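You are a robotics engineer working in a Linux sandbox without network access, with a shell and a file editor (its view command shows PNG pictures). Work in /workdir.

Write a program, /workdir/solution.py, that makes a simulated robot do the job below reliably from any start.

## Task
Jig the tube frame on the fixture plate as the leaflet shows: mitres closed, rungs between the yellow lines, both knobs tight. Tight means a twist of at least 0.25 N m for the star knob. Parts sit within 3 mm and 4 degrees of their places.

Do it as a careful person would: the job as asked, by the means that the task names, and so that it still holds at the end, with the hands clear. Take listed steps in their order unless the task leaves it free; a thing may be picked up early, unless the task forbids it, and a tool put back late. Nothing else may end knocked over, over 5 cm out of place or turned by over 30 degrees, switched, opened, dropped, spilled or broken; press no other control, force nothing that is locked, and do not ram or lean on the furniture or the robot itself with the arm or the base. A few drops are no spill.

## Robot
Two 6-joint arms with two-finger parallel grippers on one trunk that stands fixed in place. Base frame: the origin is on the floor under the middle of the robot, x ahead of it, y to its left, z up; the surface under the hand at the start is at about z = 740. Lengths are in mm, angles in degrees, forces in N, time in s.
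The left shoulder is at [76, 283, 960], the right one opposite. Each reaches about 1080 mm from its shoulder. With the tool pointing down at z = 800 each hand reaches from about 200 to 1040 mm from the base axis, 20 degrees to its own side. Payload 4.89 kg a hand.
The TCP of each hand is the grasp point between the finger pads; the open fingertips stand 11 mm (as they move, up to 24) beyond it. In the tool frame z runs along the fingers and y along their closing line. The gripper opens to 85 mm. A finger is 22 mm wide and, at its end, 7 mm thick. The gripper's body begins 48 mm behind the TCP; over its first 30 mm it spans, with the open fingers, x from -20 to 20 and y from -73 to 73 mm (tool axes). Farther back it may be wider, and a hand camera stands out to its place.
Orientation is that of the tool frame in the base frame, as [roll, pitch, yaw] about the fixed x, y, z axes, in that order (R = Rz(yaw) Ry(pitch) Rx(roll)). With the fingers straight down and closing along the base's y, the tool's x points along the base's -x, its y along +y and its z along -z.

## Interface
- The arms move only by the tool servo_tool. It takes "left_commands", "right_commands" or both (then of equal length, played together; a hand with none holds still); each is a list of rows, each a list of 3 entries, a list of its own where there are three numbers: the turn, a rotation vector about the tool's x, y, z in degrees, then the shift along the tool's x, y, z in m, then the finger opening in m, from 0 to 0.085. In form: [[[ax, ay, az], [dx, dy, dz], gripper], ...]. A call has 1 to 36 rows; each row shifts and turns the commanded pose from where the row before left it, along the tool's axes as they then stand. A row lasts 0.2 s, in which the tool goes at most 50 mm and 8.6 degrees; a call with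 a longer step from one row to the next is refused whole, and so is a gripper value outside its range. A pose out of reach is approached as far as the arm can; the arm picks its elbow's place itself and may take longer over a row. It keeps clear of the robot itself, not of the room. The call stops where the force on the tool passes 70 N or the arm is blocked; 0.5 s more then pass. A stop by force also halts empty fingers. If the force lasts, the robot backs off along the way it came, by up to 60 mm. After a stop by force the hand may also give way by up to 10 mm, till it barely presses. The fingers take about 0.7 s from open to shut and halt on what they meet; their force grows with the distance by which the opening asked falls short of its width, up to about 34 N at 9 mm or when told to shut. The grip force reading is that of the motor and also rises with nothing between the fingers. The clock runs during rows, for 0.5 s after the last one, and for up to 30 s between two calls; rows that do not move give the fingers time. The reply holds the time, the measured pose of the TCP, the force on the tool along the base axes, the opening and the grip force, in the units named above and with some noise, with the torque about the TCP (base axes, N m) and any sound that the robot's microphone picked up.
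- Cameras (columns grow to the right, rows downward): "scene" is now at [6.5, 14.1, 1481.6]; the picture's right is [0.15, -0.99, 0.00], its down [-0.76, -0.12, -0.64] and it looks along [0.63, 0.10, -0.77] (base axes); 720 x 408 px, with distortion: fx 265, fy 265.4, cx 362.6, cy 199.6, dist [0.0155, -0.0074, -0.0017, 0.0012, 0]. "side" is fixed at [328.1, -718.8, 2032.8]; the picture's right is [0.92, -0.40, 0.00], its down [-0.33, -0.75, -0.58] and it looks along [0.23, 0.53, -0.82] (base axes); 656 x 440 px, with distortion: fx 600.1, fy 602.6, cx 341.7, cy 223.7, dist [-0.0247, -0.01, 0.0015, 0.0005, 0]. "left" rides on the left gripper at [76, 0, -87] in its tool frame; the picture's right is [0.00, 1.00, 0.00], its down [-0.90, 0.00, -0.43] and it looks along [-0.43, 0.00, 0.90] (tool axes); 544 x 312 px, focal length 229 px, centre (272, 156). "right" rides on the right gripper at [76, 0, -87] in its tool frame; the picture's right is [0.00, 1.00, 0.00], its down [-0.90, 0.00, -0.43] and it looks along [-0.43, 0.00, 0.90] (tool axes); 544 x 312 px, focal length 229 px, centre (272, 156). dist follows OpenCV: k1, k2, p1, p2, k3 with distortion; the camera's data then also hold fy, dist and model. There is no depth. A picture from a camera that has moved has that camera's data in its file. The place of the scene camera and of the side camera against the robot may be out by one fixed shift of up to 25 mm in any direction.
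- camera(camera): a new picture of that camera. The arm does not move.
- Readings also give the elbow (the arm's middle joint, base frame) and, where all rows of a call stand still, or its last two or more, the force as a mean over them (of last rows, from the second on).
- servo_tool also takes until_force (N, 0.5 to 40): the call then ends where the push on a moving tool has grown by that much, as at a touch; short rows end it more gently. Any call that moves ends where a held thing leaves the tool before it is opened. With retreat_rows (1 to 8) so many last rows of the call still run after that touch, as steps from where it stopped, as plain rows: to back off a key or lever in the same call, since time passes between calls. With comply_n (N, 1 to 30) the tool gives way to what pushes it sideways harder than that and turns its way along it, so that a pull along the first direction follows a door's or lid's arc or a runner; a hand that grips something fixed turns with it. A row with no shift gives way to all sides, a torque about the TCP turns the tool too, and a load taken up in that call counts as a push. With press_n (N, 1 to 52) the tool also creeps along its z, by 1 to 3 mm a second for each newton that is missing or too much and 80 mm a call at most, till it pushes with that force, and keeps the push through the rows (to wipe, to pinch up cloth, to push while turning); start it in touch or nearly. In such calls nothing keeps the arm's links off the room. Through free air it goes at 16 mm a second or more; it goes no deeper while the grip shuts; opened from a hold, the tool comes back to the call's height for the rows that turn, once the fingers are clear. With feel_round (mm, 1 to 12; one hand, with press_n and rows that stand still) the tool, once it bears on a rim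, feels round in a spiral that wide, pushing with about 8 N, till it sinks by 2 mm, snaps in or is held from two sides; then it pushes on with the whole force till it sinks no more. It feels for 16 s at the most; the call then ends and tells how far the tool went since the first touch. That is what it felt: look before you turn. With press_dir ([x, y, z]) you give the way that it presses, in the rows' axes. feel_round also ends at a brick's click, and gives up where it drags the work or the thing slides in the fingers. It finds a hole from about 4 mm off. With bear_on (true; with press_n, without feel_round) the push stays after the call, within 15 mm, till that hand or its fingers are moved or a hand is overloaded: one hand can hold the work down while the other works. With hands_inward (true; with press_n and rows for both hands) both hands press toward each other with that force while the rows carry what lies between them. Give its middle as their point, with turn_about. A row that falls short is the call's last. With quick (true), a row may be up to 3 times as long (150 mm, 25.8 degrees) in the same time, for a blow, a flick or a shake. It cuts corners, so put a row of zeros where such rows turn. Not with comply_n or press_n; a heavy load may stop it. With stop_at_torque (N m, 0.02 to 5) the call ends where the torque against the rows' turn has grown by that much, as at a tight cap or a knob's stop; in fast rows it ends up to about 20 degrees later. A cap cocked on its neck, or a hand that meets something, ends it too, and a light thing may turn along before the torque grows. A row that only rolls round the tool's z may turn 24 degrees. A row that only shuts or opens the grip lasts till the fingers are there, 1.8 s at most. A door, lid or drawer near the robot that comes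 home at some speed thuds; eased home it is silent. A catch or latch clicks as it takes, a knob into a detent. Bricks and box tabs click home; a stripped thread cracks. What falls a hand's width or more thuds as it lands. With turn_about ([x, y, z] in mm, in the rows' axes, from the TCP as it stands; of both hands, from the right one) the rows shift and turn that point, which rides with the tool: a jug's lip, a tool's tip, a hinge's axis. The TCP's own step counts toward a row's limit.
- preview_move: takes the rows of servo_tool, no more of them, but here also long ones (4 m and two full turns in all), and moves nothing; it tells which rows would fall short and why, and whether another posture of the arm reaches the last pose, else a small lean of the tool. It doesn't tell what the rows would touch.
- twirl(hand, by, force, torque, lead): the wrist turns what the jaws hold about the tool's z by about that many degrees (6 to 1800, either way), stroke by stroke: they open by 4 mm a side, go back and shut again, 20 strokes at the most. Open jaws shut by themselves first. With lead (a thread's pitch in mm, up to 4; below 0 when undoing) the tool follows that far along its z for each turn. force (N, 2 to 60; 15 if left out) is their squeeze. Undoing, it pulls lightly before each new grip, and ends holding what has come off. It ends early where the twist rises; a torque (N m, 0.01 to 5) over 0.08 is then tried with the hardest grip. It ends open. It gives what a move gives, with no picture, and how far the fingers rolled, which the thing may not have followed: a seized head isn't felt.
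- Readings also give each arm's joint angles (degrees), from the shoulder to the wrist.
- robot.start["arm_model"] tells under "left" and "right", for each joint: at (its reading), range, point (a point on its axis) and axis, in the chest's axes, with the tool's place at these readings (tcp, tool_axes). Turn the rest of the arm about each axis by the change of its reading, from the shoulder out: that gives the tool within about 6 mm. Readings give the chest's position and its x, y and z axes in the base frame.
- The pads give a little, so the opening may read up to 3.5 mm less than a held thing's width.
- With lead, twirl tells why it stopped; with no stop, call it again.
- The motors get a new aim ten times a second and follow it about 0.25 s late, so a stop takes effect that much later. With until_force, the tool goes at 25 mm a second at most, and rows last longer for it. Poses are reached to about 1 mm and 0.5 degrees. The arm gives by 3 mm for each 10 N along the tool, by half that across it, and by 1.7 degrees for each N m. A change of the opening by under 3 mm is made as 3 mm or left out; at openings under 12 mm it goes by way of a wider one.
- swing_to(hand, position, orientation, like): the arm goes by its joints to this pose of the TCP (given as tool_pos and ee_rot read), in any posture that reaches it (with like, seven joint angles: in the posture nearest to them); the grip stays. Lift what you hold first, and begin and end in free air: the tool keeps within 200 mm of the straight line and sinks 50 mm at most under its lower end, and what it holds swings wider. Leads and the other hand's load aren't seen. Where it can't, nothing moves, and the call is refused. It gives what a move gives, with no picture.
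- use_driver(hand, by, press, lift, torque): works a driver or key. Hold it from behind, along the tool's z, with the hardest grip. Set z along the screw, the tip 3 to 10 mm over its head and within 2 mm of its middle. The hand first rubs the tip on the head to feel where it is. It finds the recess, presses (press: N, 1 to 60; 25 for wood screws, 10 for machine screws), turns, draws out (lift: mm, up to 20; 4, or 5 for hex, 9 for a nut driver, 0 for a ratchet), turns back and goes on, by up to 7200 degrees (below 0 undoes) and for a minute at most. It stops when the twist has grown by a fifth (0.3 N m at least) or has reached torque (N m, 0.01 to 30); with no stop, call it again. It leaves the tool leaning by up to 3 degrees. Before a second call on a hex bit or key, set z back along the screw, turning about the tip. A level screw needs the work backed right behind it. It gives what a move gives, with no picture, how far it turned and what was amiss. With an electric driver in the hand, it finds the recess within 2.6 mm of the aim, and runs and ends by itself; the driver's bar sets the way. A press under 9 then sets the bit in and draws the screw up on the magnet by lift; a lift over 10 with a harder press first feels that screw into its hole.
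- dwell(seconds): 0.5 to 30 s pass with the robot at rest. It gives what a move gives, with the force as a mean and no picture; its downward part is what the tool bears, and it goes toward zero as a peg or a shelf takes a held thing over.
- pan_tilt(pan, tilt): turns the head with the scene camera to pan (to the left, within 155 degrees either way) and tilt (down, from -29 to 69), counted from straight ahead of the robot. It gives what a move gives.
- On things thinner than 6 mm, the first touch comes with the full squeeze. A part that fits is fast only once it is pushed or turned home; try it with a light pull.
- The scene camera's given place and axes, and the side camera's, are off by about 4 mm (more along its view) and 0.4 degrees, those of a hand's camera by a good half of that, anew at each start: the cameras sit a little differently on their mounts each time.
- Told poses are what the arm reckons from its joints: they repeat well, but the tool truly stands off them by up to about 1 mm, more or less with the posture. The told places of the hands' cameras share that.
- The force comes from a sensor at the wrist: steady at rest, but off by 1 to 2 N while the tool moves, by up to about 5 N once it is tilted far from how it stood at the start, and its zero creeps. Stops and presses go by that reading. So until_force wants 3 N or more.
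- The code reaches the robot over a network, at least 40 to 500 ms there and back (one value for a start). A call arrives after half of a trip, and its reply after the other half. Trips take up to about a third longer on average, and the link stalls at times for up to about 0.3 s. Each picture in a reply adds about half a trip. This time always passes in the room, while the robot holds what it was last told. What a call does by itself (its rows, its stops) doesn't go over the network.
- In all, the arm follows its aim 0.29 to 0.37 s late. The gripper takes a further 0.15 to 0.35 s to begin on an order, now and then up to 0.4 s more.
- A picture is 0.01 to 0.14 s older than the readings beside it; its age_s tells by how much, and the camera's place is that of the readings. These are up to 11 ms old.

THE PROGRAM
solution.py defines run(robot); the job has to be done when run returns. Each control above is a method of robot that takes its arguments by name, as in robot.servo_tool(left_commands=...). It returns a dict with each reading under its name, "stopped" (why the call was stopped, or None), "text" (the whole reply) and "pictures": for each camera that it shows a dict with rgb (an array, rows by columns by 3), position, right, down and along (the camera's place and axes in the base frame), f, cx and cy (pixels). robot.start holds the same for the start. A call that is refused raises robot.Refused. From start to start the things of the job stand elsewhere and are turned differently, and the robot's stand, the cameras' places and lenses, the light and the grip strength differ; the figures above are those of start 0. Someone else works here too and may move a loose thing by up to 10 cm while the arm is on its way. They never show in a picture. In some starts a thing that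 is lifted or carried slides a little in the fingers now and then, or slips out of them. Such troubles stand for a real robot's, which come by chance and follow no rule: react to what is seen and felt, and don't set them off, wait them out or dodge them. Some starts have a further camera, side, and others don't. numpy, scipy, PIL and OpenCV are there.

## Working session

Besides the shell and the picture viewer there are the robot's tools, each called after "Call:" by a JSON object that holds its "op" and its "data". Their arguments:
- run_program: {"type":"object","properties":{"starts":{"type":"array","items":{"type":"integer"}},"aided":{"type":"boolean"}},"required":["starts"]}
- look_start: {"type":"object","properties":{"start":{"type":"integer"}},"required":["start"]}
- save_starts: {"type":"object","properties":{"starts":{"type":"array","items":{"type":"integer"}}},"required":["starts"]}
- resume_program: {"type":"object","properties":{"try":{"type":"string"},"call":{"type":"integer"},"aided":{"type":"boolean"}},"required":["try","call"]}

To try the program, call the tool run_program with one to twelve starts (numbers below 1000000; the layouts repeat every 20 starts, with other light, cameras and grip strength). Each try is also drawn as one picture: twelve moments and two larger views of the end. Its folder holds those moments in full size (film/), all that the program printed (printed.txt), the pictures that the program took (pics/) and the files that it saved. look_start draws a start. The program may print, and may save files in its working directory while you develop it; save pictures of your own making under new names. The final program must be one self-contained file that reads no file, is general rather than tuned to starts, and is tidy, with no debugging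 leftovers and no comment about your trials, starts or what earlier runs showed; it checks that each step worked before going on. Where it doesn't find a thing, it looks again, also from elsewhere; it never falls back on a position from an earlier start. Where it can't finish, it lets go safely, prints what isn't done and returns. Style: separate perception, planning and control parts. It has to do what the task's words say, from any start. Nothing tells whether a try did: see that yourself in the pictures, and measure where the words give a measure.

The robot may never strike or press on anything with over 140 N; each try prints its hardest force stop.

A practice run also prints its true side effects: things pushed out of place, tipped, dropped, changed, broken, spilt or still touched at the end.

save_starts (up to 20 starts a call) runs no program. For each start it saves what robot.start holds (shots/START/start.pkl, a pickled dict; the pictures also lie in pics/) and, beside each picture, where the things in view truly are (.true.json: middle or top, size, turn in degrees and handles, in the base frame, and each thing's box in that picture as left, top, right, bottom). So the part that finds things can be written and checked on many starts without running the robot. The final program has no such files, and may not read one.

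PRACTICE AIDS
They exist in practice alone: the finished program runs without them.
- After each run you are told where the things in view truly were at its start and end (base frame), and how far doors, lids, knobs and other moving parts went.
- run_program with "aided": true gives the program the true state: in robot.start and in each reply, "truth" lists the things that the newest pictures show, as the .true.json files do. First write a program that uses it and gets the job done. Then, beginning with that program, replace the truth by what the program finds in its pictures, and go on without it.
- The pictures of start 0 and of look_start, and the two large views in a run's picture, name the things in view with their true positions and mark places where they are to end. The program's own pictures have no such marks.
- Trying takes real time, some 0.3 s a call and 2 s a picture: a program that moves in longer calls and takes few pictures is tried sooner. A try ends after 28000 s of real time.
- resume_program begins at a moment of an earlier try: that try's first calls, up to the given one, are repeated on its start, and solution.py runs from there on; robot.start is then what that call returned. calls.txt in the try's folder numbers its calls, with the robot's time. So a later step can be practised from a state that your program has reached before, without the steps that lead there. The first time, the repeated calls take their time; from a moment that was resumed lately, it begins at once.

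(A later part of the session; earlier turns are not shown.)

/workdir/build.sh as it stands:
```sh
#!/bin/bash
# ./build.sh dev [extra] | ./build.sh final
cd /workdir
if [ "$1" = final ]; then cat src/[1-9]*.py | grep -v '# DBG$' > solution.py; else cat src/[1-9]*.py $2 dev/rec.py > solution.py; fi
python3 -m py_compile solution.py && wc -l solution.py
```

```bash
cd /workdir && cat src/5_control.py
```

```text
# =============================================================================
# Control: one arm with its gripper and camera
# =============================================================================

MAX_ROWS = 36
FULL_OPENING = 85.0
KNOB_TORQUE = 0.45
KNOB_LEAD = 1.5


class Trouble(Exception):
    """A step didn't work out; the job looks again and tries anew."""


class Stuck(Exception):
    """The job can't go on."""


class Arm:
    """Moves one arm by absolute poses, and keeps its latest readings and what it holds."""

    def __init__(self, robot, hand):
        self.robot, self.hand = robot, hand
        self.kinematics = Kinematics(robot.start, hand)
        self.mount, self.wood = np.zeros(7), None
        self.part = self.in_hand = self.grip_width = None
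        self.opening = FULL_OPENING
        self._read(robot.start)
        self.command = self.pose

    def _read(self, reply):
        self.pose = shift(*reply[self.hand + "_tool_pos"])
        self.pose[:3, :3] = Rotation.from_euler("xyz", reply[self.hand + "_ee_rot"], degrees=True).as_matrix()
        self.width, self.stopped = reply[self.hand + "_width"], reply["stopped"]
        self.force, self.torque, self.text = np.array(reply[self.hand + "_force"]), np.array(reply[self.hand + "_wrist_torque"]), reply["text"]  # DBG
        if self.stopped:
            self.command = self.pose
        if self.part:
            self.part.pose = self.pose @ self.in_hand
            if "left the tool" in (self.stopped or "") or self.width < self.grip_width - 7:
                name, self.part = self.part.shape.name, None
                raise Trouble(f"the {name} has left the fingers")

    def play(self, poses, **guard):
        """Send one row for each pose. Returns whether the guard ended them; any other stop is a trouble."""
        for first in range(0, len(poses), MAX_ROWS):
            rows, command = [], self.command
            for pose in poses[first:first + MAX_ROWS]:
                twist = pose_twist(inverse(command) @ pose).round(5)
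                rows.append([twist[3:].tolist(), (twist[:3] / 1000).tolist(), self.opening / 1000])
                command = pose
            reply = self.robot.servo_tool(**{self.hand + "_commands": rows}, **guard)
            self.command = command
            self._read(reply)
            if self.stopped and not guard:
                raise Trouble(self.stopped)
            if self.stopped:
                return True
        return False

    def move(self, *goals, step=45.0, rest=0, **guard):
        """Go through the goals on straight lines, then stand still for some rows."""
        poses = [self.command]
        for goal in goals:
            poses += self.kinematics.line(poses[-1], goal, step)
        return self.play(poses[1:] + poses[-1:] * rest, **guard)

    def arrive(self, *goals, step=45.0):
        """Go through the goals and see that the last one is reached; on a long way small errors add up."""
        self.move(*goals, step=step, rest=1)
        for _ in range(2):
            error = pose_twist(inverse(self.pose) @ goals[-1])
            if np.linalg.norm(error[:3]) < 5 and np.linalg.norm(error[3:]) < 2.5:
                return
            print("    short", error)  # DBG
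            self.command = self.pose
            self.move(goals[-1], rest=1, until_force=15)
        self.command = self.pose
        raise Trouble("the arm has fallen short")

    def settle(self, goal):
        """Go to the goal, then take out the error that the readings show, in the arm's smallest steps."""
        self.move(goal, step=20, rest=1)
        for gain in (1.0, 0.9, 0.75, 0.65):
            along = np.round((goal - self.pose)[:3, 3] * 0.95 * gain)
            about = np.round(pose_twist(goal @ inverse(self.pose))[3:] * 1.7 * gain) / 2
            if along.any() or about.any():
                print("    settle by", (goal - self.pose)[:3, 3], pose_twist(goal @ inverse(self.pose))[3:])  # DBG
                point = self.command[:3, 3]
                self.move(shift(*(point + along)) @ turn(about, 1.0) @ shift(*-point) @ self.command, rest=1)
        print("    settle", (goal - self.pose)[:3, 3], pose_twist(goal @ inverse(self.pose))[3:])  # DBG

    def push(self, offset, force, step=4.0):
        """Shift by the offset until the force is met. Returns whether it was met."""
        return self.move(shift(*offset) @ self.command, step=step, until_force=force)

    def feel_for_hole(self):
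        """Feel round under a light push; then turn the held part back to how it stood."""
        before = self.part.pose
        self.play([self.command] * 2, press_n=8, feel_round=2)
        self.command = self.pose
        self.move(shift(*(self.part.pose - before)[:3, 3]) @ before @ inverse(self.in_hand), until_force=12)

    def wipe(self, offset, force):
        """Shift by the offset while pressing straight down."""
        down = inverse(self.command)[:3, :3] @ -Z
        self.move(shift(*offset) @ self.command, step=6, press_n=force, press_dir=down.tolist())
        self.command = self.pose

    def rise(self, height):
        self.move(self.kinematics.within_reach(raised(self.command, height)), rest=1)

    def set_opening(self, opening):
        self.opening = opening
        self.play([self.command])

    def release(self, leaning=False):
        """Open the fingers a little and draw them back; a leaning part is eased down on the lower finger."""
        self.part = None
        self.set_opening(self.grip_width + (4 if leaning else 9))
        clear = self.kinematics.within_reach(backed_off(self.command))
        self.move(self.command @ shift(z=-30), clear, step=6 if leaning else 45, rest=1)

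    def start_thread(self):
        """Give the held knob a short turn on its stud. Returns whether it then withstands a light pull."""
        self.move(raised(self.command, -0.7) @ turn(Z, 32), rest=1, stop_at_torque=KNOB_TORQUE)
        down, height = self.command, self.pose[2, 3]
        self.move(raised(down, 5), rest=2)
        print("    pull %.1f" % (self.pose[2, 3] - height), self.force)  # DBG
        if self.pose[2, 3] - height > 1.5:
            return False
        self.move(raised(down, 1))
        return True

    def screw_down(self):
        """Turn the knob on with a full grip. Returns whether the twist has reached the tightening torque."""
        slid = self.in_hand[2, 3] + GRIPS[KNOB].depth - tip_reach(self.grip_width)
        print("    slid %.1f" % slid)  # DBG
        self.part = None
        if slid > 2:
            self.set_opening(self.grip_width + 9)
            self.move(self.command @ shift(z=slid))
        for _ in range(5):
            self._read(self.robot.twirl(hand=self.hand, by=1800, lead=KNOB_LEAD, torque=KNOB_TORQUE))
            self.command, self.opening = self.pose, self.width
            print('    twirl', self.pose[:3, 3], self.text.split('fingers rolled')[-1].replace('\n', ' '))  # DBG
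            if self.stopped:
                return "torque asked" in self.stopped
        return False

    def look(self):
        reply = self.robot.camera(camera=self.hand)
        if self.hand + "_tool_pos" in reply:
            self._read(reply)
        view = View(reply["pictures"][self.hand], self.pose, self.width, self.wood)
        view.correct(self.mount)
        self.wood = view.wood
        return view
```

```bash
cd /workdir && cat src/6_job.py; cat dev/t28.py
```

```text
# =============================================================================
# The job
# =============================================================================

# Viewpoints of the left camera as (x, y, z, yaw, pitch) from what it looks at; the right one's are mirrored.
PLATE_VIEWS = ((-60, 40, 310, 0, -8), (-40, 130, 220, -80, 0), (-190, 60, 170, 0, 15), (-60, -10, 230, 80, -15))
TABLE_VIEWS = ((110, 120, 300, 0, 0), (60, 330, 320, -90, -12), (40, 520, 320, -90, -12), (-170, 330, 320, 0, -12),
               (140, 380, 320, 0, -5))
SPARE_VIEWS = ((-260, 60, 300, 0, -12), (-260, 460, 300, 0, -12), (-20, 480, 300, 60, -5), (60, 220, 280, 0, 8))
CLOSE_VIEWS = ((-40, 0, 290, 0, -8), (-150, 0, 230, 0, 12), (-30, 110, 240, -75, 5), (-30, -90, 240, 70, 0))
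HEAD_TURNS = ((0, 45), (30, 45), (-30, 45))
MOST_STEPS = 80
MOST_FAILURES_IN_A_ROW = 10


class Job:
    """Runs the steps, checks each of them, and looks again where one has failed."""

    def __init__(self, robot):
        self.robot = robot
        self.arms = {hand: Arm(robot, hand) for hand in HANDS}
        self.bench = Bench()
        self.planner = Planner(self.bench, {hand: arm.kinematics for hand, arm in self.arms.items()})
        self.step, self.failures, self.searched, self.frame_checked = None, 0, False, False

    # ----- Getting about

    def travel(self, arm, goal):
        route = self.planner.route(arm.hand, arm.command, goal, max(arm.width, arm.opening), arm.part, arm.in_hand)
        if route is None:
            raise Trouble("there is no free way")
        arm.arrive(*(route if arm.part else route[::2] + route[-2:]), step=26 if arm.part else 49)

    def park(self, arm):
        rest = hand_pose((350, SIDE[arm.hand] * 680, 1060), 0)
        if np.linalg.norm((arm.pose - rest)[:3, 3]) > 10:
            arm.opening = FULL_OPENING
            self.travel(arm, rest)

    def use(self, hand):
        """The arm of this hand, with the other one out of its way."""
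        for arm in self.arms.values():
            if arm.hand != hand:
                self.park(arm)
        return self.arms[hand]

    # ----- Looking

    def tour(self, hand, centre, viewpoints):
        """A picture from each of the viewpoints that the hand can get to."""
        arm, side, views = self.use(hand), SIDE[hand], []
        arm.opening = FULL_OPENING
        for x, y, z, yaw, pitch in viewpoints:
            pose = arm.kinematics.within_reach(camera_pose(centre + (x, side * y, z), side * yaw, pitch))
            try:
                self.travel(arm, pose)
            except Trouble as trouble:
                print(f"On the way to a viewpoint: {trouble}.")
            else:
                views.append(arm.look())
        if not views:
            raise Trouble("no viewpoint can be reached")
        return views

    def find_plate(self):
        """The plate's pose: roughly from the head, turned elsewhere if need be, then from a hand."""
        for head in (None,) + HEAD_TURNS:
            if head:
                self.robot.pan_tilt(pan=head[0], tilt=head[1])
            plate = guess_plate([View(self.robot.camera(camera="scene")["pictures"]["scene"])], (700, 0), 500)
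            if plate is not None:
                plate = measure_plate(self.tour(HANDS[0], plate[:3, 3], PLATE_VIEWS[:1]), plate[:3, 3])
            if plate is not None:
                return plate
        raise Stuck("the fixture plate isn't in sight")

    def survey(self):
        """Calibrate the hand cameras on the plate, and find the leaflet and the parts."""
        for arm in self.arms.values():
            self.park(arm)
        plate, views = self.find_plate(), []
        for hand, arm in self.arms.items():
            close = self.tour(hand, plate[:3, 3], PLATE_VIEWS)
            if len(close) < 3:
                raise Trouble("there are too few views of the plate")
            arm.mount, plate = calibrate(close, plate)
            print(hand, arm.mount, plate[:3, 3])  # DBG
            views += close + self.tour(hand, plate[:3, 3], TABLE_VIEWS)
        leaflet = find_leaflet(views, plate)
        for hand in HANDS:
            if leaflet is None:
                leaflet = find_leaflet(views + self.tour(hand, plate[:3, 3], SPARE_VIEWS), plate)
        self.bench.furnish(plate, leaflet)
        find_missing_parts(self.bench, views, apply(plate, (50, 0, 0)), 580, fallen=False)
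        if any(map(self.bench.missing, PART_SHAPES)):
            self.search()

    def review(self, hand, point, lost=None, reach=220):
        """Look closely around a point and bring the bench up to date there; a lost part is sought afresh."""
        self.bench.lose(lost)
        centre = np.r_[point[:2], TABLE_Z]
        if SIDE[hand] * centre[1] < -170:
            hand = next(other for other in HANDS if other != hand)
        update_bench(self.bench, self.tour(hand, centre, CLOSE_VIEWS), centre, reach)

    def search(self):
        """Look over the whole table and bring the bench up to date."""
        centre = self.bench.plate[:3, 3]
        for hand in HANDS:
            views = self.tour(hand, centre, PLATE_VIEWS[:2] + TABLE_VIEWS + SPARE_VIEWS)
            update_bench(self.bench, views, centre + (0, SIDE[hand] * 280, 0), 460)
        self.searched = True

    # ----- Handling

    def take(self, arm, leg):
        """Measure the part from just above it, grip it and see that it is in the fingers."""
        part, grasp = leg.part, leg.grasp
        arm.opening = grasp.opening
        self.travel(arm, backed_off(part.pose @ grasp.tool))
        fit = refit(part.shape, part.pose, [arm.look()], self.bench.solids(part))
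        print("    confirm", pose_twist(inverse(part.pose) @ fit.pose)[[0, 1, 5]], "s%.2f w%.2f n%d" % fit[1:])  # DBG
        if is_sure(part.shape, fit):
            part.pose = fit.pose
        elif part.on_table or fit.support < 0.45:
            raise Trouble(f"the {part.shape.name} isn't where it was")
        tool = part.pose @ grasp.tool
        above = tool @ shift(z=-30)
        if not self.planner.has_room(tool, (grasp.opening,), part, 1.0):
            raise Trouble("there is no room for the fingers")
        arm.move(above, rest=1)
        try:
            if arm.move(tool @ inverse(arm.pose) @ arm.command, step=5, until_force=6):
                print("    met", pose_twist(inverse(tool) @ arm.pose), arm.force, arm.torque)  # DBG
                if (inverse(tool) @ arm.pose)[2, 3] < -3:
                    raise Trouble("the fingers met something")
                arm.move(raised(arm.command, 2))
            arm.set_opening(0)
            print("    closed w%.1f" % arm.width, arm.force, arm.torque, pose_twist(inverse(tool) @ arm.pose))  # DBG
            if abs(arm.width - grasp.width) > 4:
                raise Trouble("the grip missed")
            view = arm.look()
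            fits = [fit_held(part.shape, inverse(hold), view) for hold in (grasp.held, grasp.tool)]
            for fit in fits[:1]: print("    held0", pose_twist(inverse(arm.pose) @ fit.pose @ grasp.held), "s%.2f w%.2f n%d" % fit[1:])  # DBG
            stands_out = part.on_table or part.shape is not KNOB
            if stands_out and max(fit.support for fit in fits) < 0.5:
                raise Trouble(f"the {part.shape.name} isn't held as planned")
        except Trouble:
            arm.set_opening(grasp.opening)
            arm.move(above)
            raise
        arm.part, arm.in_hand, arm.grip_width = part, inverse(grasp.held), grasp.width

    def aim(self, arm, leg):
        """Hover over the place and measure part and plate in one picture. Returns the target as seen there."""
        shape = leg.part.shape
        tool = leg.target @ inverse(arm.in_hand)
        droop = leg.target[2, 3] - shape.height - apply(tool, carried_skin(shape, arm.in_hand))[:, 2].min()
        ahead = -unit(tool[:3, 0] * (1, 1, 0)) * (35 if shape.tone == "steel" else 0)
        self.travel(arm, arm.kinematics.within_reach(shift(*ahead) @ raised(tool, WAYS_IN[shape][0][2] + 8 + droop)))
        view = arm.look()
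        fit = fit_held(shape, arm.in_hand, view)
        print("    held1", pose_twist(inverse(view.tool) @ fit.pose @ leg.grasp.held), "s%.2f w%.2f n%d" % fit[1:], "w%.1f" % arm.width, arm.force, arm.torque)  # DBG
        if not is_sure(shape, fit):
            raise Trouble(f"the {shape.name} has shifted in the fingers")
        arm.in_hand, leg.part.pose = inverse(view.tool) @ fit.pose, fit.pose
        if not self.planner.can_seat(leg, arm.in_hand):
            raise Trouble(f"the {shape.name} needs a new grip")
        plate = register_plate(view, self.bench.plate, self.bench.solids_of_parts().grown(1.0))
        print("    plate", pose_twist(inverse(self.bench.plate) @ plate.pose), "s%.2f w%.2f n%d" % plate[1:])  # DBG
        return plate.pose @ inverse(self.bench.plate) @ leg.target if is_sure(PLATE, plate) else leg.target

    def lower(self, arm, target):
        """Bring the held part into its fit by touch. Returns whether it has gone down all the way."""
        shape, hold = arm.part.shape, inverse(arm.in_hand)
        first, *others = [pose @ hold for pose in way_in(shape, target)]
        arm.move(raised(first, 8), step=20)
        arm.settle(first)
        lag = arm.command @ inverse(first)
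        if others and arm.move(*[lag @ pose for pose in others], step=2, until_force=12):
            print("    way in blocked", pose_twist(inverse(target) @ arm.part.pose), arm.force, arm.torque)  # DBG
            return False

        def gap():
            return (arm.pose - target @ hold)[2, 3]

        arm.push(-(gap() + 4) * Z, 5, step=2)
        print("    stop gap %.1f" % gap(), pose_twist(inverse(target) @ arm.part.pose), arm.force, arm.torque)  # DBG
        if 2.5 < gap() < WAYS_IN[shape][0][2] - 5.5 and shape in (BAR, STOP):
            arm.push(-(gap() + 4) * Z, 14, step=2)
            print("    again gap %.1f" % gap(), pose_twist(inverse(target) @ arm.part.pose), arm.force, arm.torque)  # DBG
        if gap() > 2.5 and shape in (BAR, STOP):
            arm.feel_for_hole()
            print('    feel', [l for l in arm.text.split('\n') if not l.startswith(('left', 'right', 'chest', 'head', 'clock'))])  # DBG
            arm.push(-(gap() + 4) * Z, 5, step=2)
            print("    stop gap %.1f" % gap(), pose_twist(inverse(target) @ arm.part.pose), arm.force, arm.torque)  # DBG
        return gap() < 12 and arm.start_thread() if shape is KNOB else gap() < 2.5

    def seat(self, arm, leg):
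        """Put the held part into its place, aiming afresh each time that it catches."""
        shape = leg.part.shape
        for nudge in NUDGES:
            target = self.aim(arm, leg)
            if self.lower(arm, target @ shift(*nudge)):
                if shape in SNUG:
                    across = SNUG[shape] - (inverse(target) @ leg.part.pose)[1, 3]
                    arm.push(across * target[:3, 1] + 0.6 * Z, 4, step=1)
                    print("    snug", pose_twist(inverse(target) @ leg.part.pose), arm.force, arm.torque)  # DBG
                return
        raise Trouble(f"the {shape.name} doesn't go in")

    def set_down(self, arm, spot):
        """Stand the held part on the table by touch and let it go."""
        part = arm.part
        self.travel(arm, raised(spot, 20) @ inverse(arm.in_hand))
        arm.push(-26 * Z, 5)
        arm.release(leaning=5 < tilt_of(spot) < 45)
        part.pose = spot

    def transfer(self, arm, leg):
        """Take a part to a spot on the table or to its place, and see that it stays there."""
        part = leg.part
        self.take(arm, leg)
        if leg.place is None:
            self.set_down(arm, leg.target)
            if tilt_of(leg.target) > 5:
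                self.review(arm.hand, part.middle, part)
            return
        if not (self.bench.on_stud(part, leg.place) and arm.start_thread()):
            self.seat(arm, leg)
        if part.shape is KNOB:
            part.tight = arm.screw_down()
            arm.rise(LOOK_HEIGHT)
        else:
            arm.release()
        part.pose, view = leg.target, arm.look()
        tie_to_plate(self.bench, view)
        fit = fit_known(self.bench, part, [view])
        print("    seated", pose_twist(inverse(part.pose) @ fit.pose)[[0, 1, 5]], "s%.2f w%.2f n%d" % fit[1:])  # DBG
        if fit.support > 0.55:
            part.pose = fit.pose
            self.bench.note_seated()
        if part.place is None:
            raise Trouble("it needs a closer look")

    def drag(self, arm, drag):
        """Slide a part over the table under the fingertips, and find it again."""
        arm.opening = 0
        self.travel(arm, raised(drag.tool, 25))
        if not arm.push(-31 * Z, 4) or (arm.pose - drag.tool)[2, 3] > 6:
            raise Trouble(f"the {drag.part.shape.name} isn't under the fingertips")
        start = arm.pose
        arm.wipe(drag.offset, 5)
        drag.part.pose = shift(*(arm.pose - start)[:2, 3]) @ drag.part.pose
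        arm.rise(LOOK_HEIGHT)
        self.review(arm.hand, drag.part.middle)

    def let_go(self, arm):
        """Set down what the hand still holds, and take the hand up and away."""
        try:
            spot = arm.part and self.planner.resting_spot(arm.part, arm.hand, arm.in_hand, arm.grip_width)
            if spot is not None:
                self.set_down(arm, spot)
        except Trouble as trouble:
            print(f"While setting it down: {trouble}.")
        if arm.part:
            arm.push((TABLE_Z - apply(arm.part.pose, arm.part.shape.corners)[:, 2].min()) * Z, 5)
            arm.release()
        if arm.pose[2, 3] < TABLE_Z + 160:
            arm.rise(TABLE_Z + 170 - arm.pose[2, 3])

    # ----- The steps in their order

    def recover(self):
        """After a step that has failed: free the hand, and look where the part was last known to be."""
        arm, part = self.arms[self.step.hand], self.step.part
        self.let_go(arm)
        self.review(arm.hand, part.middle, None if part.tight else part)
        self.step, self.searched, self.frame_checked = None, False, False
        if self.failures % 4 == 0:
            self.search()

    def advance(self, place):
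        """Do one step toward filling the place."""
        if self.bench.missing(place.shape) and not self.searched:
            self.search()
        step = self.planner.next_step(place)
        if step is None:
            self.search()
            step = self.planner.next_step(place)
        if step is None:
            raise Stuck(f"no {place.shape.name} can be found and gripped")
        arm, self.step = self.use(step.hand), step
        print("[%d] %s: %s" % (self.robot.n, place.name, step.hand), ("direct" if step.place else "stage") + " cost %.1f" % step.cost if isinstance(step, Leg) else "drag %s" % step.offset, step.part.middle.round())  # DBG
        (self.transfer if isinstance(step, Leg) else self.drag)(arm, step)
        self.step = None
        if step.part.place:
            self.failures = 0

    def work(self):
        """Fill the places in the leaflet's order. The frame is checked as a whole before it is clamped, and after."""
        for _ in range(MOST_STEPS):
            try:
                if self.bench.plate is None:
                    self.survey()
                if self.step:
                    self.recover()
                places = self.bench.open_places()
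                frame_is_laid = all(place.shape in (BAR, KNOB) for place in places)
                if frame_is_laid and not self.frame_checked:
                    self.review(HANDS[1], self.bench.plate[:3, 3], reach=180)
                    self.frame_checked = True
                elif not places or self.failures >= MOST_FAILURES_IN_A_ROW:
                    return
                else:
                    self.frame_checked = frame_is_laid and len(places) > 1
                    self.advance(places[0])
            except (Trouble, self.robot.Refused) as trouble:
                print(f"Looking again, as {trouble}.")
                print("  TROUBLE", self.robot.n, self.step and (self.step.part.shape.name, self.step.part.middle.round()))  # DBG
                self.failures += 1
                if isinstance(self.step, Leg):
                    self.planner.note_failure(self.step)

    def withdraw(self):
        """Leave both hands empty and clear of the table."""
        for arm, action in product(self.arms.values(), (self.let_go, self.park)):
            try:
                action(arm)
            except (Trouble, self.robot.Refused) as trouble:
                print(f"While withdrawing: {trouble}.")


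def run(robot):
    job = Job(robot)
    try:
        job.work()
    except Stuck as reason:
        print(f"Stopped, as {reason}.")
    except Exception as error:
        print(f"Stopped by an unforeseen error: {error!r}")
        import traceback; print(traceback.format_exc())  # DBG
    job.withdraw()
    undone = [place.name for place in job.bench.open_places()]
    print("Not done: " + ", ".join(undone) if undone else "The frame is jigged and both knobs are tight.")
# replay all reviews; flag parts off the truth and missing ones.  t28.py runs...
from t7 import *
import io,contextlib
for run in sys.argv[1:]:
    D=load(run); k=0; t0=time.time()
    for n,st in D['states'].items():
        if 'review' not in st: continue
        b=bench_from(st); before=list(b.parts)
        if not any(b.missing(s) for s in PART_SHAPES): continue
        shots=[d for d in D['shots'] if n<d['call']<=st.get('end',n+9)]; V=[mkview(d,d['wood']) for d in shots]
        for v,d in zip(V,shots): v.correct(d['mount'])
        with contextlib.redirect_stdout(io.StringIO()): update_bench(b,V,np.r_[st['review'][1][:2],740],220)
        T=[t for d in shots for t in d['truth']]; k+=1
        for p in b.parts:
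            if p not in before:
                e=min([np.linalg.norm(p.middle-t['centre']) for t in T if t['name']==NAMES[p.shape]] or [999])
                if e>3.5: print(run,n,'OFF',p.shape.name,p.middle.round(),round(tilt_of(p.pose)),'%.1f'%e,flush=True)
        m=[s.name for s in PART_SHAPES if b.missing(s)]
        if m: print(run,n,'missing',m,flush=True)
    print(run,k,'reviews %.0fs'%(time.time()-t0),flush=True)
```

```bash
cd /workdir && for r in 034_start1 034_start3 034_start2 034_start18 034_start5 034_start6; do echo "== $r"; grep -n "fallen\|TROUBLE\|^\[" runs/$r/log.txt | head -60 | cut -c1-150; done | head -220
```

```text
== 034_start1
9:[43] near right corner stop: right direct cost 0.0 [ 744. -459.  755.]
15:  TROUBLE 51 ('corner stop', array([ 723., -290.,  813.]))
22:  fallen corner stop [ 616.1 -224.8  755.1] tilt 179.3 s0.82 w1.00 n345
25:[60] near right corner stop: right stage cost 15.6 [ 616. -225.  755.]
31:  TROUBLE 68 ('corner stop', array([565., -19., 803.]))
33:  fallen corner stop [608.8 -30.6 755.2] tilt 0.7 s0.86 w1.00 n638
35:[78] near right corner stop: left direct cost 0.1 [609. -31. 755.]
45:[94] far right corner stop: right direct cost 1.6 [ 888. -452.  755.]
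56:[110] near left corner stop: right direct cost 1.5 [ 735. -314.  755.]
66:[125] far left corner stop: right stage cost 0.2 [ 522. -330.  755.]
70:[136] far left corner stop: left direct cost 0.1 [560.   0. 756.]
80:[151] far long tube: left direct cost 2.4 [797. 305. 752.]
86:  TROUBLE 159 ('long tube', array([848., 122., 835.]))
95:  fallen long tube [827.1 143.  787.5] tilt 91.0 s0.75 w1.00 n899
97:[168] far long tube: left stage cost 11.2 [827. 143. 787.]
104:[187] far long tube: left direct cost 0.9 [536. -73. 752.]
110:  TROUBLE 195 ('long tube', array([728.,  -7., 815.]))
118:  fallen long tube [728.5   3.9 773.6] tilt 1.0 s0.94 w1.00 n967
120:[204] far long tube: left direct cost 2.1 [729.   4. 774.]
131:[221] near long tube: left direct cost 2.1 [865. 355. 752.]
142:[238] right short tube: left direct cost 0.9 [730. 412. 752.]
148:  TROUBLE 246 ('short tube', array([796., -52., 844.]))
163:[256] right short tube: right direct cost 0.0 [ 812. -193.  752.]
168:  TROUBLE 264 ('short tube', array([ 813., -193.,  752.]))
178:[274] right short tube: left direct cost 2.6 [743. 518. 752.]
183:  TROUBLE 280 ('short tube', array([743., 518., 752.]))
191:[294] right short tube: right direct cost 2.0 [561.   1. 752.]
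202:[311] left short tube: right stage cost 4.1 [ 861. -204.  752.]
208:  TROUBLE 319 ('short tube', array([ 743., -134.,  827.]))
218:  fallen short tube [ 753.  -177.3  774.3] tilt 91.3 s0.76 w0.67 n464
222:[328] left short tube: right stage cost 11.7 [ 753. -177.  774.]
231:  fallen short tube [543.9 -82.5 751.7] tilt 91.9 s0.94 w0.89 n464
234:[347] left short tube: right stage cost 10.9 [544. -83. 752.]
243:  fallen short tube [546.  -82.6 751.7] tilt 92.2 s0.92 w0.83 n464
246:[366] left short tube: right stage cost 10.9 [546. -83. 752.]
255:  fallen short tube [543.4 -81.1 752. ] tilt 92.2 s0.93 w0.86 n464
258:[385] left short tube: right stage cost 10.9 [543. -81. 752.]
269:[405] left short tube: left direct cost 2.1 [570. -96. 752.]
280:[422] right rung: left direct cost 0.2 [906. 491. 752.]
290:[438] left rung: left direct cost 2.7 [971. 405. 752.]
314:[464] right clamp bar: left stage cost 5.8 [956. 133. 746.]
320:  TROUBLE 472 ('clamp bar', array([728.,   6., 842.]))
333:  fallen clamp bar [740.3  -1.7 792.9] tilt 0.4 s0.97 w1.00 n491
347:[489] right clamp bar: left direct cost 2.7 [740.  -2. 793.]
353:  TROUBLE 497 ('clamp bar', array([752., -18., 842.]))
367:  fallen clamp bar [788.3 -12.6 800. ] tilt 63.4 s0.94 w1.00 n615
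370:[506] right rung: left stage cost 10.3 [788. -13. 800.]
374:[516] right rung: left direct cost 0.1 [775.   4. 774.]
380:  TROUBLE 524 ('rung', array([798.,   3., 847.]))
393:  fallen rung [796.   -3.7 774.1] tilt 1.5 s0.98 w1.00 n459
394:[534] right rung: right direct cost 0.2 [796.  -4. 774.]
417:[561] right clamp bar: right direct cost 0.0 [557.  89. 746.]
428:[577] left clamp bar: right stage cost 11.4 [932. -80. 746.]
432:[588] left clamp bar: left direct cost 0.2 [560.   0. 746.]
444:[606] right star knob: right direct cost 0.0 [ 843. -241.  753.]
459:[625] left star knob: right stage cost 2.2 [ 963. -217.  753.]
465:  TROUBLE 633 ('star knob', array([668.,  73., 819.]))
472:  fallen star knob [659.1  83.  774.7] tilt 0.4 s0.79 w1.00 n199
481:[651] left star knob: left direct cost 0.0 [659.  83. 775.]
== 034_start3
9:[43] near right corner stop: right direct cost 0.0 [ 749. -415.  755.]
19:[58] far right corner stop: right direct cost 0.5 [ 640. -260.  755.]
30:[74] near left corner stop: right direct cost 0.7 [ 779. -223.  755.]
34:  TROUBLE 81 ('corner stop', array([ 780., -223.,  755.]))
44:[90] near left corner stop: right direct cost 1.6 [ 724. -238.  755.]
50:  TROUBLE 98 ('corner stop', array([701., 189., 798.]))
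56:  fallen corner stop [695.  197.7 777.2] tilt 0.3 s0.99 w1.00 n605
58:[108] near left corner stop: left direct cost 0.0 [695. 198. 777.]
68:[124] far left corner stop: right stage cost 0.2 [ 542. -430.  755.]
72:[135] far left corner stop: left direct cost 0.1 [560.   0. 756.]
84:[152] far long tube: left direct cost 2.4 [759. 351. 752.]
90:  TROUBLE 160 ('long tube', array([843., 124., 836.]))
123:  fallen long tube [820.2 117.9 785.1] tilt 89.0 s0.85 w0.87 n1259
124:[215] far long tube: left stage cost 11.1 [820. 118. 785.]
130:  TROUBLE 223 ('long tube', array([643., -89., 822.]))
135:  fallen long tube [ 634.  -101.2  751.6] tilt 91.6 s0.83 w0.67 n1033
137:[233] far long tube: right drag [  2.92 -39.89   0.  ] [ 634. -101.  752.]
142:[245] far long tube: right drag [  2.62 -39.91   0.  ] [ 636. -136.  752.]
147:[258] far long tube: left stage cost 10.9 [ 638. -171.  752.]
154:  fallen long tube [ 557.9 -182.8  756.2] tilt 43.4 s0.86 w0.86 n1027
156:[280] far long tube: left stage cost 13.1 [ 558. -183.  756.]
160:[290] far long tube: left direct cost 0.1 [560. -90. 752.]
173:[309] near long tube: left stage cost 2.1 [733. 288. 752.]
177:[320] near long tube: right direct cost 0.1 [560.   0. 752.]
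188:[338] right short tube: left direct cost 0.9 [692. 413. 752.]
199:[355] left short tube: left direct cost 1.1 [649. 504. 752.]
205:  TROUBLE 363 ('short tube', array([746., 316., 824.]))
215:[372] left short tube: left direct cost 2.0 [751. 324. 752.]
226:[389] right rung: left direct cost 0.1 [885. 532. 752.]
236:[405] left rung: left direct cost 0.6 [925. 412. 752.]
259:[430] right clamp bar: left direct cost 6.3 [934. 160. 746.]
265:  TROUBLE 438 ('clamp bar', array([801., -16., 831.]))
279:  fallen clamp bar [789.3 -27.8 792.5] tilt 0.5 s0.93 w1.00 n552
294:[455] right clamp bar: left stage cost 3.4 [789. -28. 793.]
298:[466] right clamp bar: right direct cost 0.0 [560.  90. 746.]
310:[484] left clamp bar: left stage cost 8.8 [940. -65. 746.]
314:[494] left clamp bar: left direct cost 0.0 [560. -90. 746.]
320:  TROUBLE 502 ('clamp bar', array([618., -26., 829.]))
335:[519] left clamp bar: left direct cost 0.2 [602. -29. 746.]
345:[535] right star knob: right direct cost 0.0 [ 872. -201.  753.]
352:  TROUBLE 544 ('star knob', array([ 808., -100.,  827.]))
360:  fallen star knob [797.9 -81.8 798.8] tilt 17.6 s0.94 w1.00 n210
369:[563] right star knob: right direct cost 1.1 [798. -82. 799.]
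375:  TROUBLE 571 ('star knob', array([787., -68., 840.]))
383:  fallen star knob [ 768.3 -230.2  752.4] tilt 177.9 s0.98 w1.00 n169
391:[590] right star knob: right stage cost 15.0 [ 768. -230.  752.]
402:  fallen star knob [560.    4.7 759.5] tilt 89.2 s0.98 w1.00 n124
404:[609] right star knob: right stage cost 13.5 [560.   5. 759.]
408:[619] right star knob: right direct cost 0.0 [ 560. -270.  753.]
423:[638] left star knob: right stage cost 1.9 [ 972. -337.  753.]
432:[657] left star knob: left direct cost 0.0 [ 560. -180.  753.]
== 034_start2
9:[43] near right corner stop: right direct cost 0.0 [ 619. -275.  756.]
15:  TROUBLE 51 ('corner stop', array([604., -91., 806.]))
22:  fallen corner stop [603.1 -74.9 778.1] tilt 0.7 s0.94 w1.00 n706
26:[61] near right corner stop: left direct cost 0.0 [603. -75. 778.]
32:  TROUBLE 69 ('corner stop', array([602., -62., 817.]))
39:  fallen corner stop [599.6 -50.1 777.1] tilt 177.3 s0.76 w1.00 n460
43:[79] near right corner stop: right stage cost 16.0 [600. -50. 777.]
52:  fallen corner stop [471.4  88.2 778.3] tilt 90.3 s0.83 w1.00 n359
55:[98] near right corner stop: right stage cost 10.5 [471.  88. 778.]
59:[108] near right corner stop: right direct cost 0.1 [ 558. -154.  756.]
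63:  TROUBLE 115 ('corner stop', array([ 557., -153.,  756.]))
72:[125] near right corner stop: left direct cost 0.2 [459.  92. 755.]
84:[142] far right corner stop: left direct cost 0.6 [434. -32. 756.]
95:[158] near left corner stop: left direct cost 0.1 [ 488. -144.  756.]
104:[172] far left corner stop: left direct cost 0.7 [ 441. -253.  756.]
114:[187] far long tube: left direct cost 0.1 [693. 348. 753.]
125:[204] near long tube: left direct cost 0.1 [656. 403. 753.]
136:[221] right short tube: left direct cost 0.0 [600. 555. 753.]
142:  TROUBLE 229 ('short tube', array([645., 304., 826.]))
153:[238] right short tube: left direct cost 0.5 [651. 337. 753.]
164:[255] left short tube: left direct cost 1.3 [654. 456. 753.]
176:[274] right rung: left direct cost 0.0 [835. 462. 753.]
187:[291] left rung: left direct cost 0.0 [861. 544. 753.]
193:  TROUBLE 299 ('rung', array([807., 405., 781.]))
202:[308] left rung: left direct cost 1.1 [794. 365. 752.]
224:[332] right clamp bar: left direct cost 0.1 [843. 212. 746.]
230:  TROUBLE 340 ('clamp bar', array([710.,  44., 824.]))
244:  fallen clamp bar [710.2  52.4 793.8] tilt 0.0 s0.97 w1.00 n582
259:[357] right clamp bar: left stage cost 3.6 [710.  52. 794.]
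265:  TROUBLE 365 ('clamp bar', array([620.,  31., 842.]))
292:[383] right clamp bar: right direct cost 0.1 [513.  21. 746.]
303:[399] left clamp bar: right direct cost 1.5 [842. -16. 746.]
313:[414] right star knob: right direct cost 0.0 [ 710. -140.  753.]
319:  TROUBLE 422 ('star knob', array([688., -52., 831.]))
327:  fallen star knob [687.7 -45.6 800.9] tilt 1.3 s0.90 w1.00 n200
336:[440] right star knob: left direct cost 0.0 [688. -45. 801.]
342:  TROUBLE 448 ('star knob', array([672.,  -2., 848.]))
350:  fallen star knob [658.5 -27.8 795.5] tilt 136.1 s0.88 w1.00 n200
359:[465] right star knob: left stage cost 8.1 [658. -28. 796.]
369:  fallen star knob [458.1  -1.3 760.1] tilt 88.9 s0.98 w1.00 n139
371:[485] right star knob: right stage cost 16.6 [458.  -1. 760.]
375:[496] right star knob: left direct cost 0.0 [460.  90. 753.]
391:[517] left star knob: right direct cost 0.7 [ 900. -324.  753.]
== 034_start18
9:[43] near right corner stop: right direct cost 0.0 [ 553. -498.  755.]
15:  TROUBLE 51 ('corner stop', array([ 585., -259.,  799.]))
24:[61] near right corner stop: left direct cost 0.1 [ 479. -199.  756.]
30:  TROUBLE 69 ('corner stop', array([ 521., -182.,  804.]))
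36:[79] near right corner stop: right direct cost 0.1 [ 515. -178.  756.]
50:[99] far right corner stop: right direct cost 1.1 [ 586. -259.  755.]
61:[115] near left corner stop: right direct cost 0.0 [ 676. -462.  756.]
73:[132] far left corner stop: right direct cost 2.6 [ 714. -260.  756.]
83:[148] far long tube: left direct cost 0.2 [692. 311. 752.]
89:  TROUBLE 156 ('long tube', array([738., 143., 842.]))
97:  fallen long tube [732.3 145.  792.1] tilt 6.4 s0.95 w0.96 n939
100:[165] far long tube: left direct cost 0.2 [732. 145. 792.]
113:[185] near long tube: right direct cost 0.4 [690. 246. 752.]
125:[204] right short tube: left direct cost 0.1 [636. 469. 752.]
136:[221] left short tube: left direct cost 2.6 [644. 376. 752.]
148:[239] right rung: left direct cost 0.0 [814. 374. 753.]
154:  TROUBLE 247 ('rung', array([713., -31., 822.]))
180:  fallen rung [693.  -21.9 788.3] tilt 13.4 s1.00 w1.00 n401
193:[303] right rung: right direct cost 0.0 [693. -22. 788.]
199:  TROUBLE 311 ('rung', array([709., -50., 831.]))
211:  fallen rung [702.1 -41.6 789.9] tilt 14.8 s0.81 w1.00 n464
213:[321] right rung: left direct cost 0.0 [702. -42. 790.]
223:[337] left rung: left direct cost 0.0 [827. 445. 753.]
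245:[362] right clamp bar: right direct cost 0.1 [ 855. -153.  746.]
251:  TROUBLE 370 ('clamp bar', array([ 746., -119.,  825.]))
264:  fallen clamp bar [ 741.8 -118.4  793. ] tilt 0.6 s0.99 w1.00 n546
278:[389] right clamp bar: right stage cost 3.6 [ 742. -119.  793.]
282:[400] right clamp bar: left direct cost 0.1 [460.   0. 746.]
288:  TROUBLE 408 ('clamp bar', array([536., -35., 820.]))
299:  fallen clamp bar [499.5 -59.1 752.2] tilt 89.1 s1.00 w1.00 n484
313:[425] right clamp bar: left stage cost 10.9 [498. -59. 752.]
323:On the way to a viewpoint: the arm has fallen short.
329:On the way to a viewpoint: the arm has fallen short.
341:[449] right clamp bar: right direct cost 0.1 [460. -89. 746.]
352:[466] left clamp bar: left direct cost 0.3 [854.  84. 746.]
363:[483] right star knob: right direct cost 0.0 [ 840. -366.  753.]
379:[503] left star knob: right direct cost 0.0 [ 834. -282.  753.]
385:  TROUBLE 511 ('star knob', array([ 764., -110.,  832.]))
392:  fallen star knob [836.  -26.6 759.6] tilt 89.9 s0.99 w1.00 n134
401:[529] left star knob: left stage cost 11.1 [836. -27. 760.]
407:  TROUBLE 536 ('star knob', array([786., -33., 823.]))
414:  fallen star knob [871.9 -86.9 759.9] tilt 90.5 s0.99 w1.00 n119
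422:[554] left star knob: right stage cost 13.3 [872. -87. 760.]
428:  TROUBLE 562 ('star knob', array([ 563., -152.,  825.]))
434:  fallen star knob [ 497.5 -138.8  752.9] tilt 179.5 s1.00 w1.00 n221
442:[581] left star knob: right stage cost 15.5 [ 497. -139.  753.]
452:  fallen star knob [458.6   0.9 759.9] tilt 89.5 s1.00 w1.00 n186
459:[610] left star knob: right stage cost 6.5 [459.   1. 760.]
469:[630] left star knob: left direct cost 0.0 [460. 180. 753.]
== 034_start5
9:[43] near right corner stop: right direct cost 0.1 [ 543. -384.  756.]
15:  TROUBLE 51 ('corner stop', array([ 584., -187.,  792.]))
24:[61] near right corner stop: left direct cost 0.0 [ 584. -172.  756.]
33:[75] far right corner stop: left direct cost 0.3 [ 500. -126.  756.]
39:  TROUBLE 83 ('corner stop', array([670., -45., 819.]))
46:  fallen corner stop [680.9 -47.  777.6] tilt 0.2 s1.00 w1.00 n596
50:[93] far right corner stop: right direct cost 0.1 [681. -47. 778.]
61:[110] near left corner stop: left direct cost 0.3 [ 648. -183.  756.]
72:[127] far left corner stop: right stage cost 7.1 [ 991. -294.  756.]
76:[139] far left corner stop: left direct cost 0.3 [460.   0. 756.]
88:[156] far long tube: left direct cost 0.1 [632. 402. 752.]
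94:  TROUBLE 164 ('long tube', array([736., 188., 834.]))
128:  fallen long tube [745.9 168.2 786.4] tilt 5.0 s0.97 w1.00 n943
```

```bash
cd /workdir && cat dev/t_drop.py && rm -rf runs/02* runs/030* runs/031* runs/032* runs/033* && df -h /workdir | tail -1 && ./build.sh dev dev/t_drop.py
```

```text
_rng = [None]; _drops = Counter(); HARD = False
_travel = Job.travel
def _travel2(self, arm, goal):
    if _rng[0] is None: _rng[0] = np.random.default_rng(int(abs(self.robot.start['left_tool_pos'][0] + self.robot.start['right_tool_pos'][1]) * 1000 + self.robot.start['pictures']['scene']['rgb'].sum()))
    rng = _rng[0]
    if arm.part and _drops[arm.part.shape.name] < 2 and rng.random() < 0.5:
        _drops[arm.part.shape.name] += 1
        route = self.planner.route(arm.hand, arm.command, goal, max(arm.width, arm.opening), arm.part, arm.in_hand)
        if route:
            cut = max(2, int(len(route) * rng.uniform(0.3, 1.0)))
            arm.move(*route[:cut], step=26)
            if HARD:
                arm.move(raised(arm.command, 20 + 0.5 * arm.part.shape.radius)); c = arm.command[:3, 3]
                arm.move(shift(*c) @ turn(heading(rng.uniform(0, 360)), rng.uniform(20, 45)) @ shift(*-c) @ arm.command)
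            name = arm.part.shape.name; print('  DROP', name, arm.part.middle.round())
            arm.part = None; arm.opening = min(85, arm.grip_width + 25)
            if HARD: arm.play([arm.command] * 3)
            else: arm.move(*(route[cut:cut + 2] or route[-1:]), step=26, rest=2)
            raise Trouble(f"the {name} has been dropped on purpose")
    return _travel(self, arm, goal)
Job.travel = _travel2
/dev/vda        252G  4.2G   77G   6% /
2046 solution.py
```

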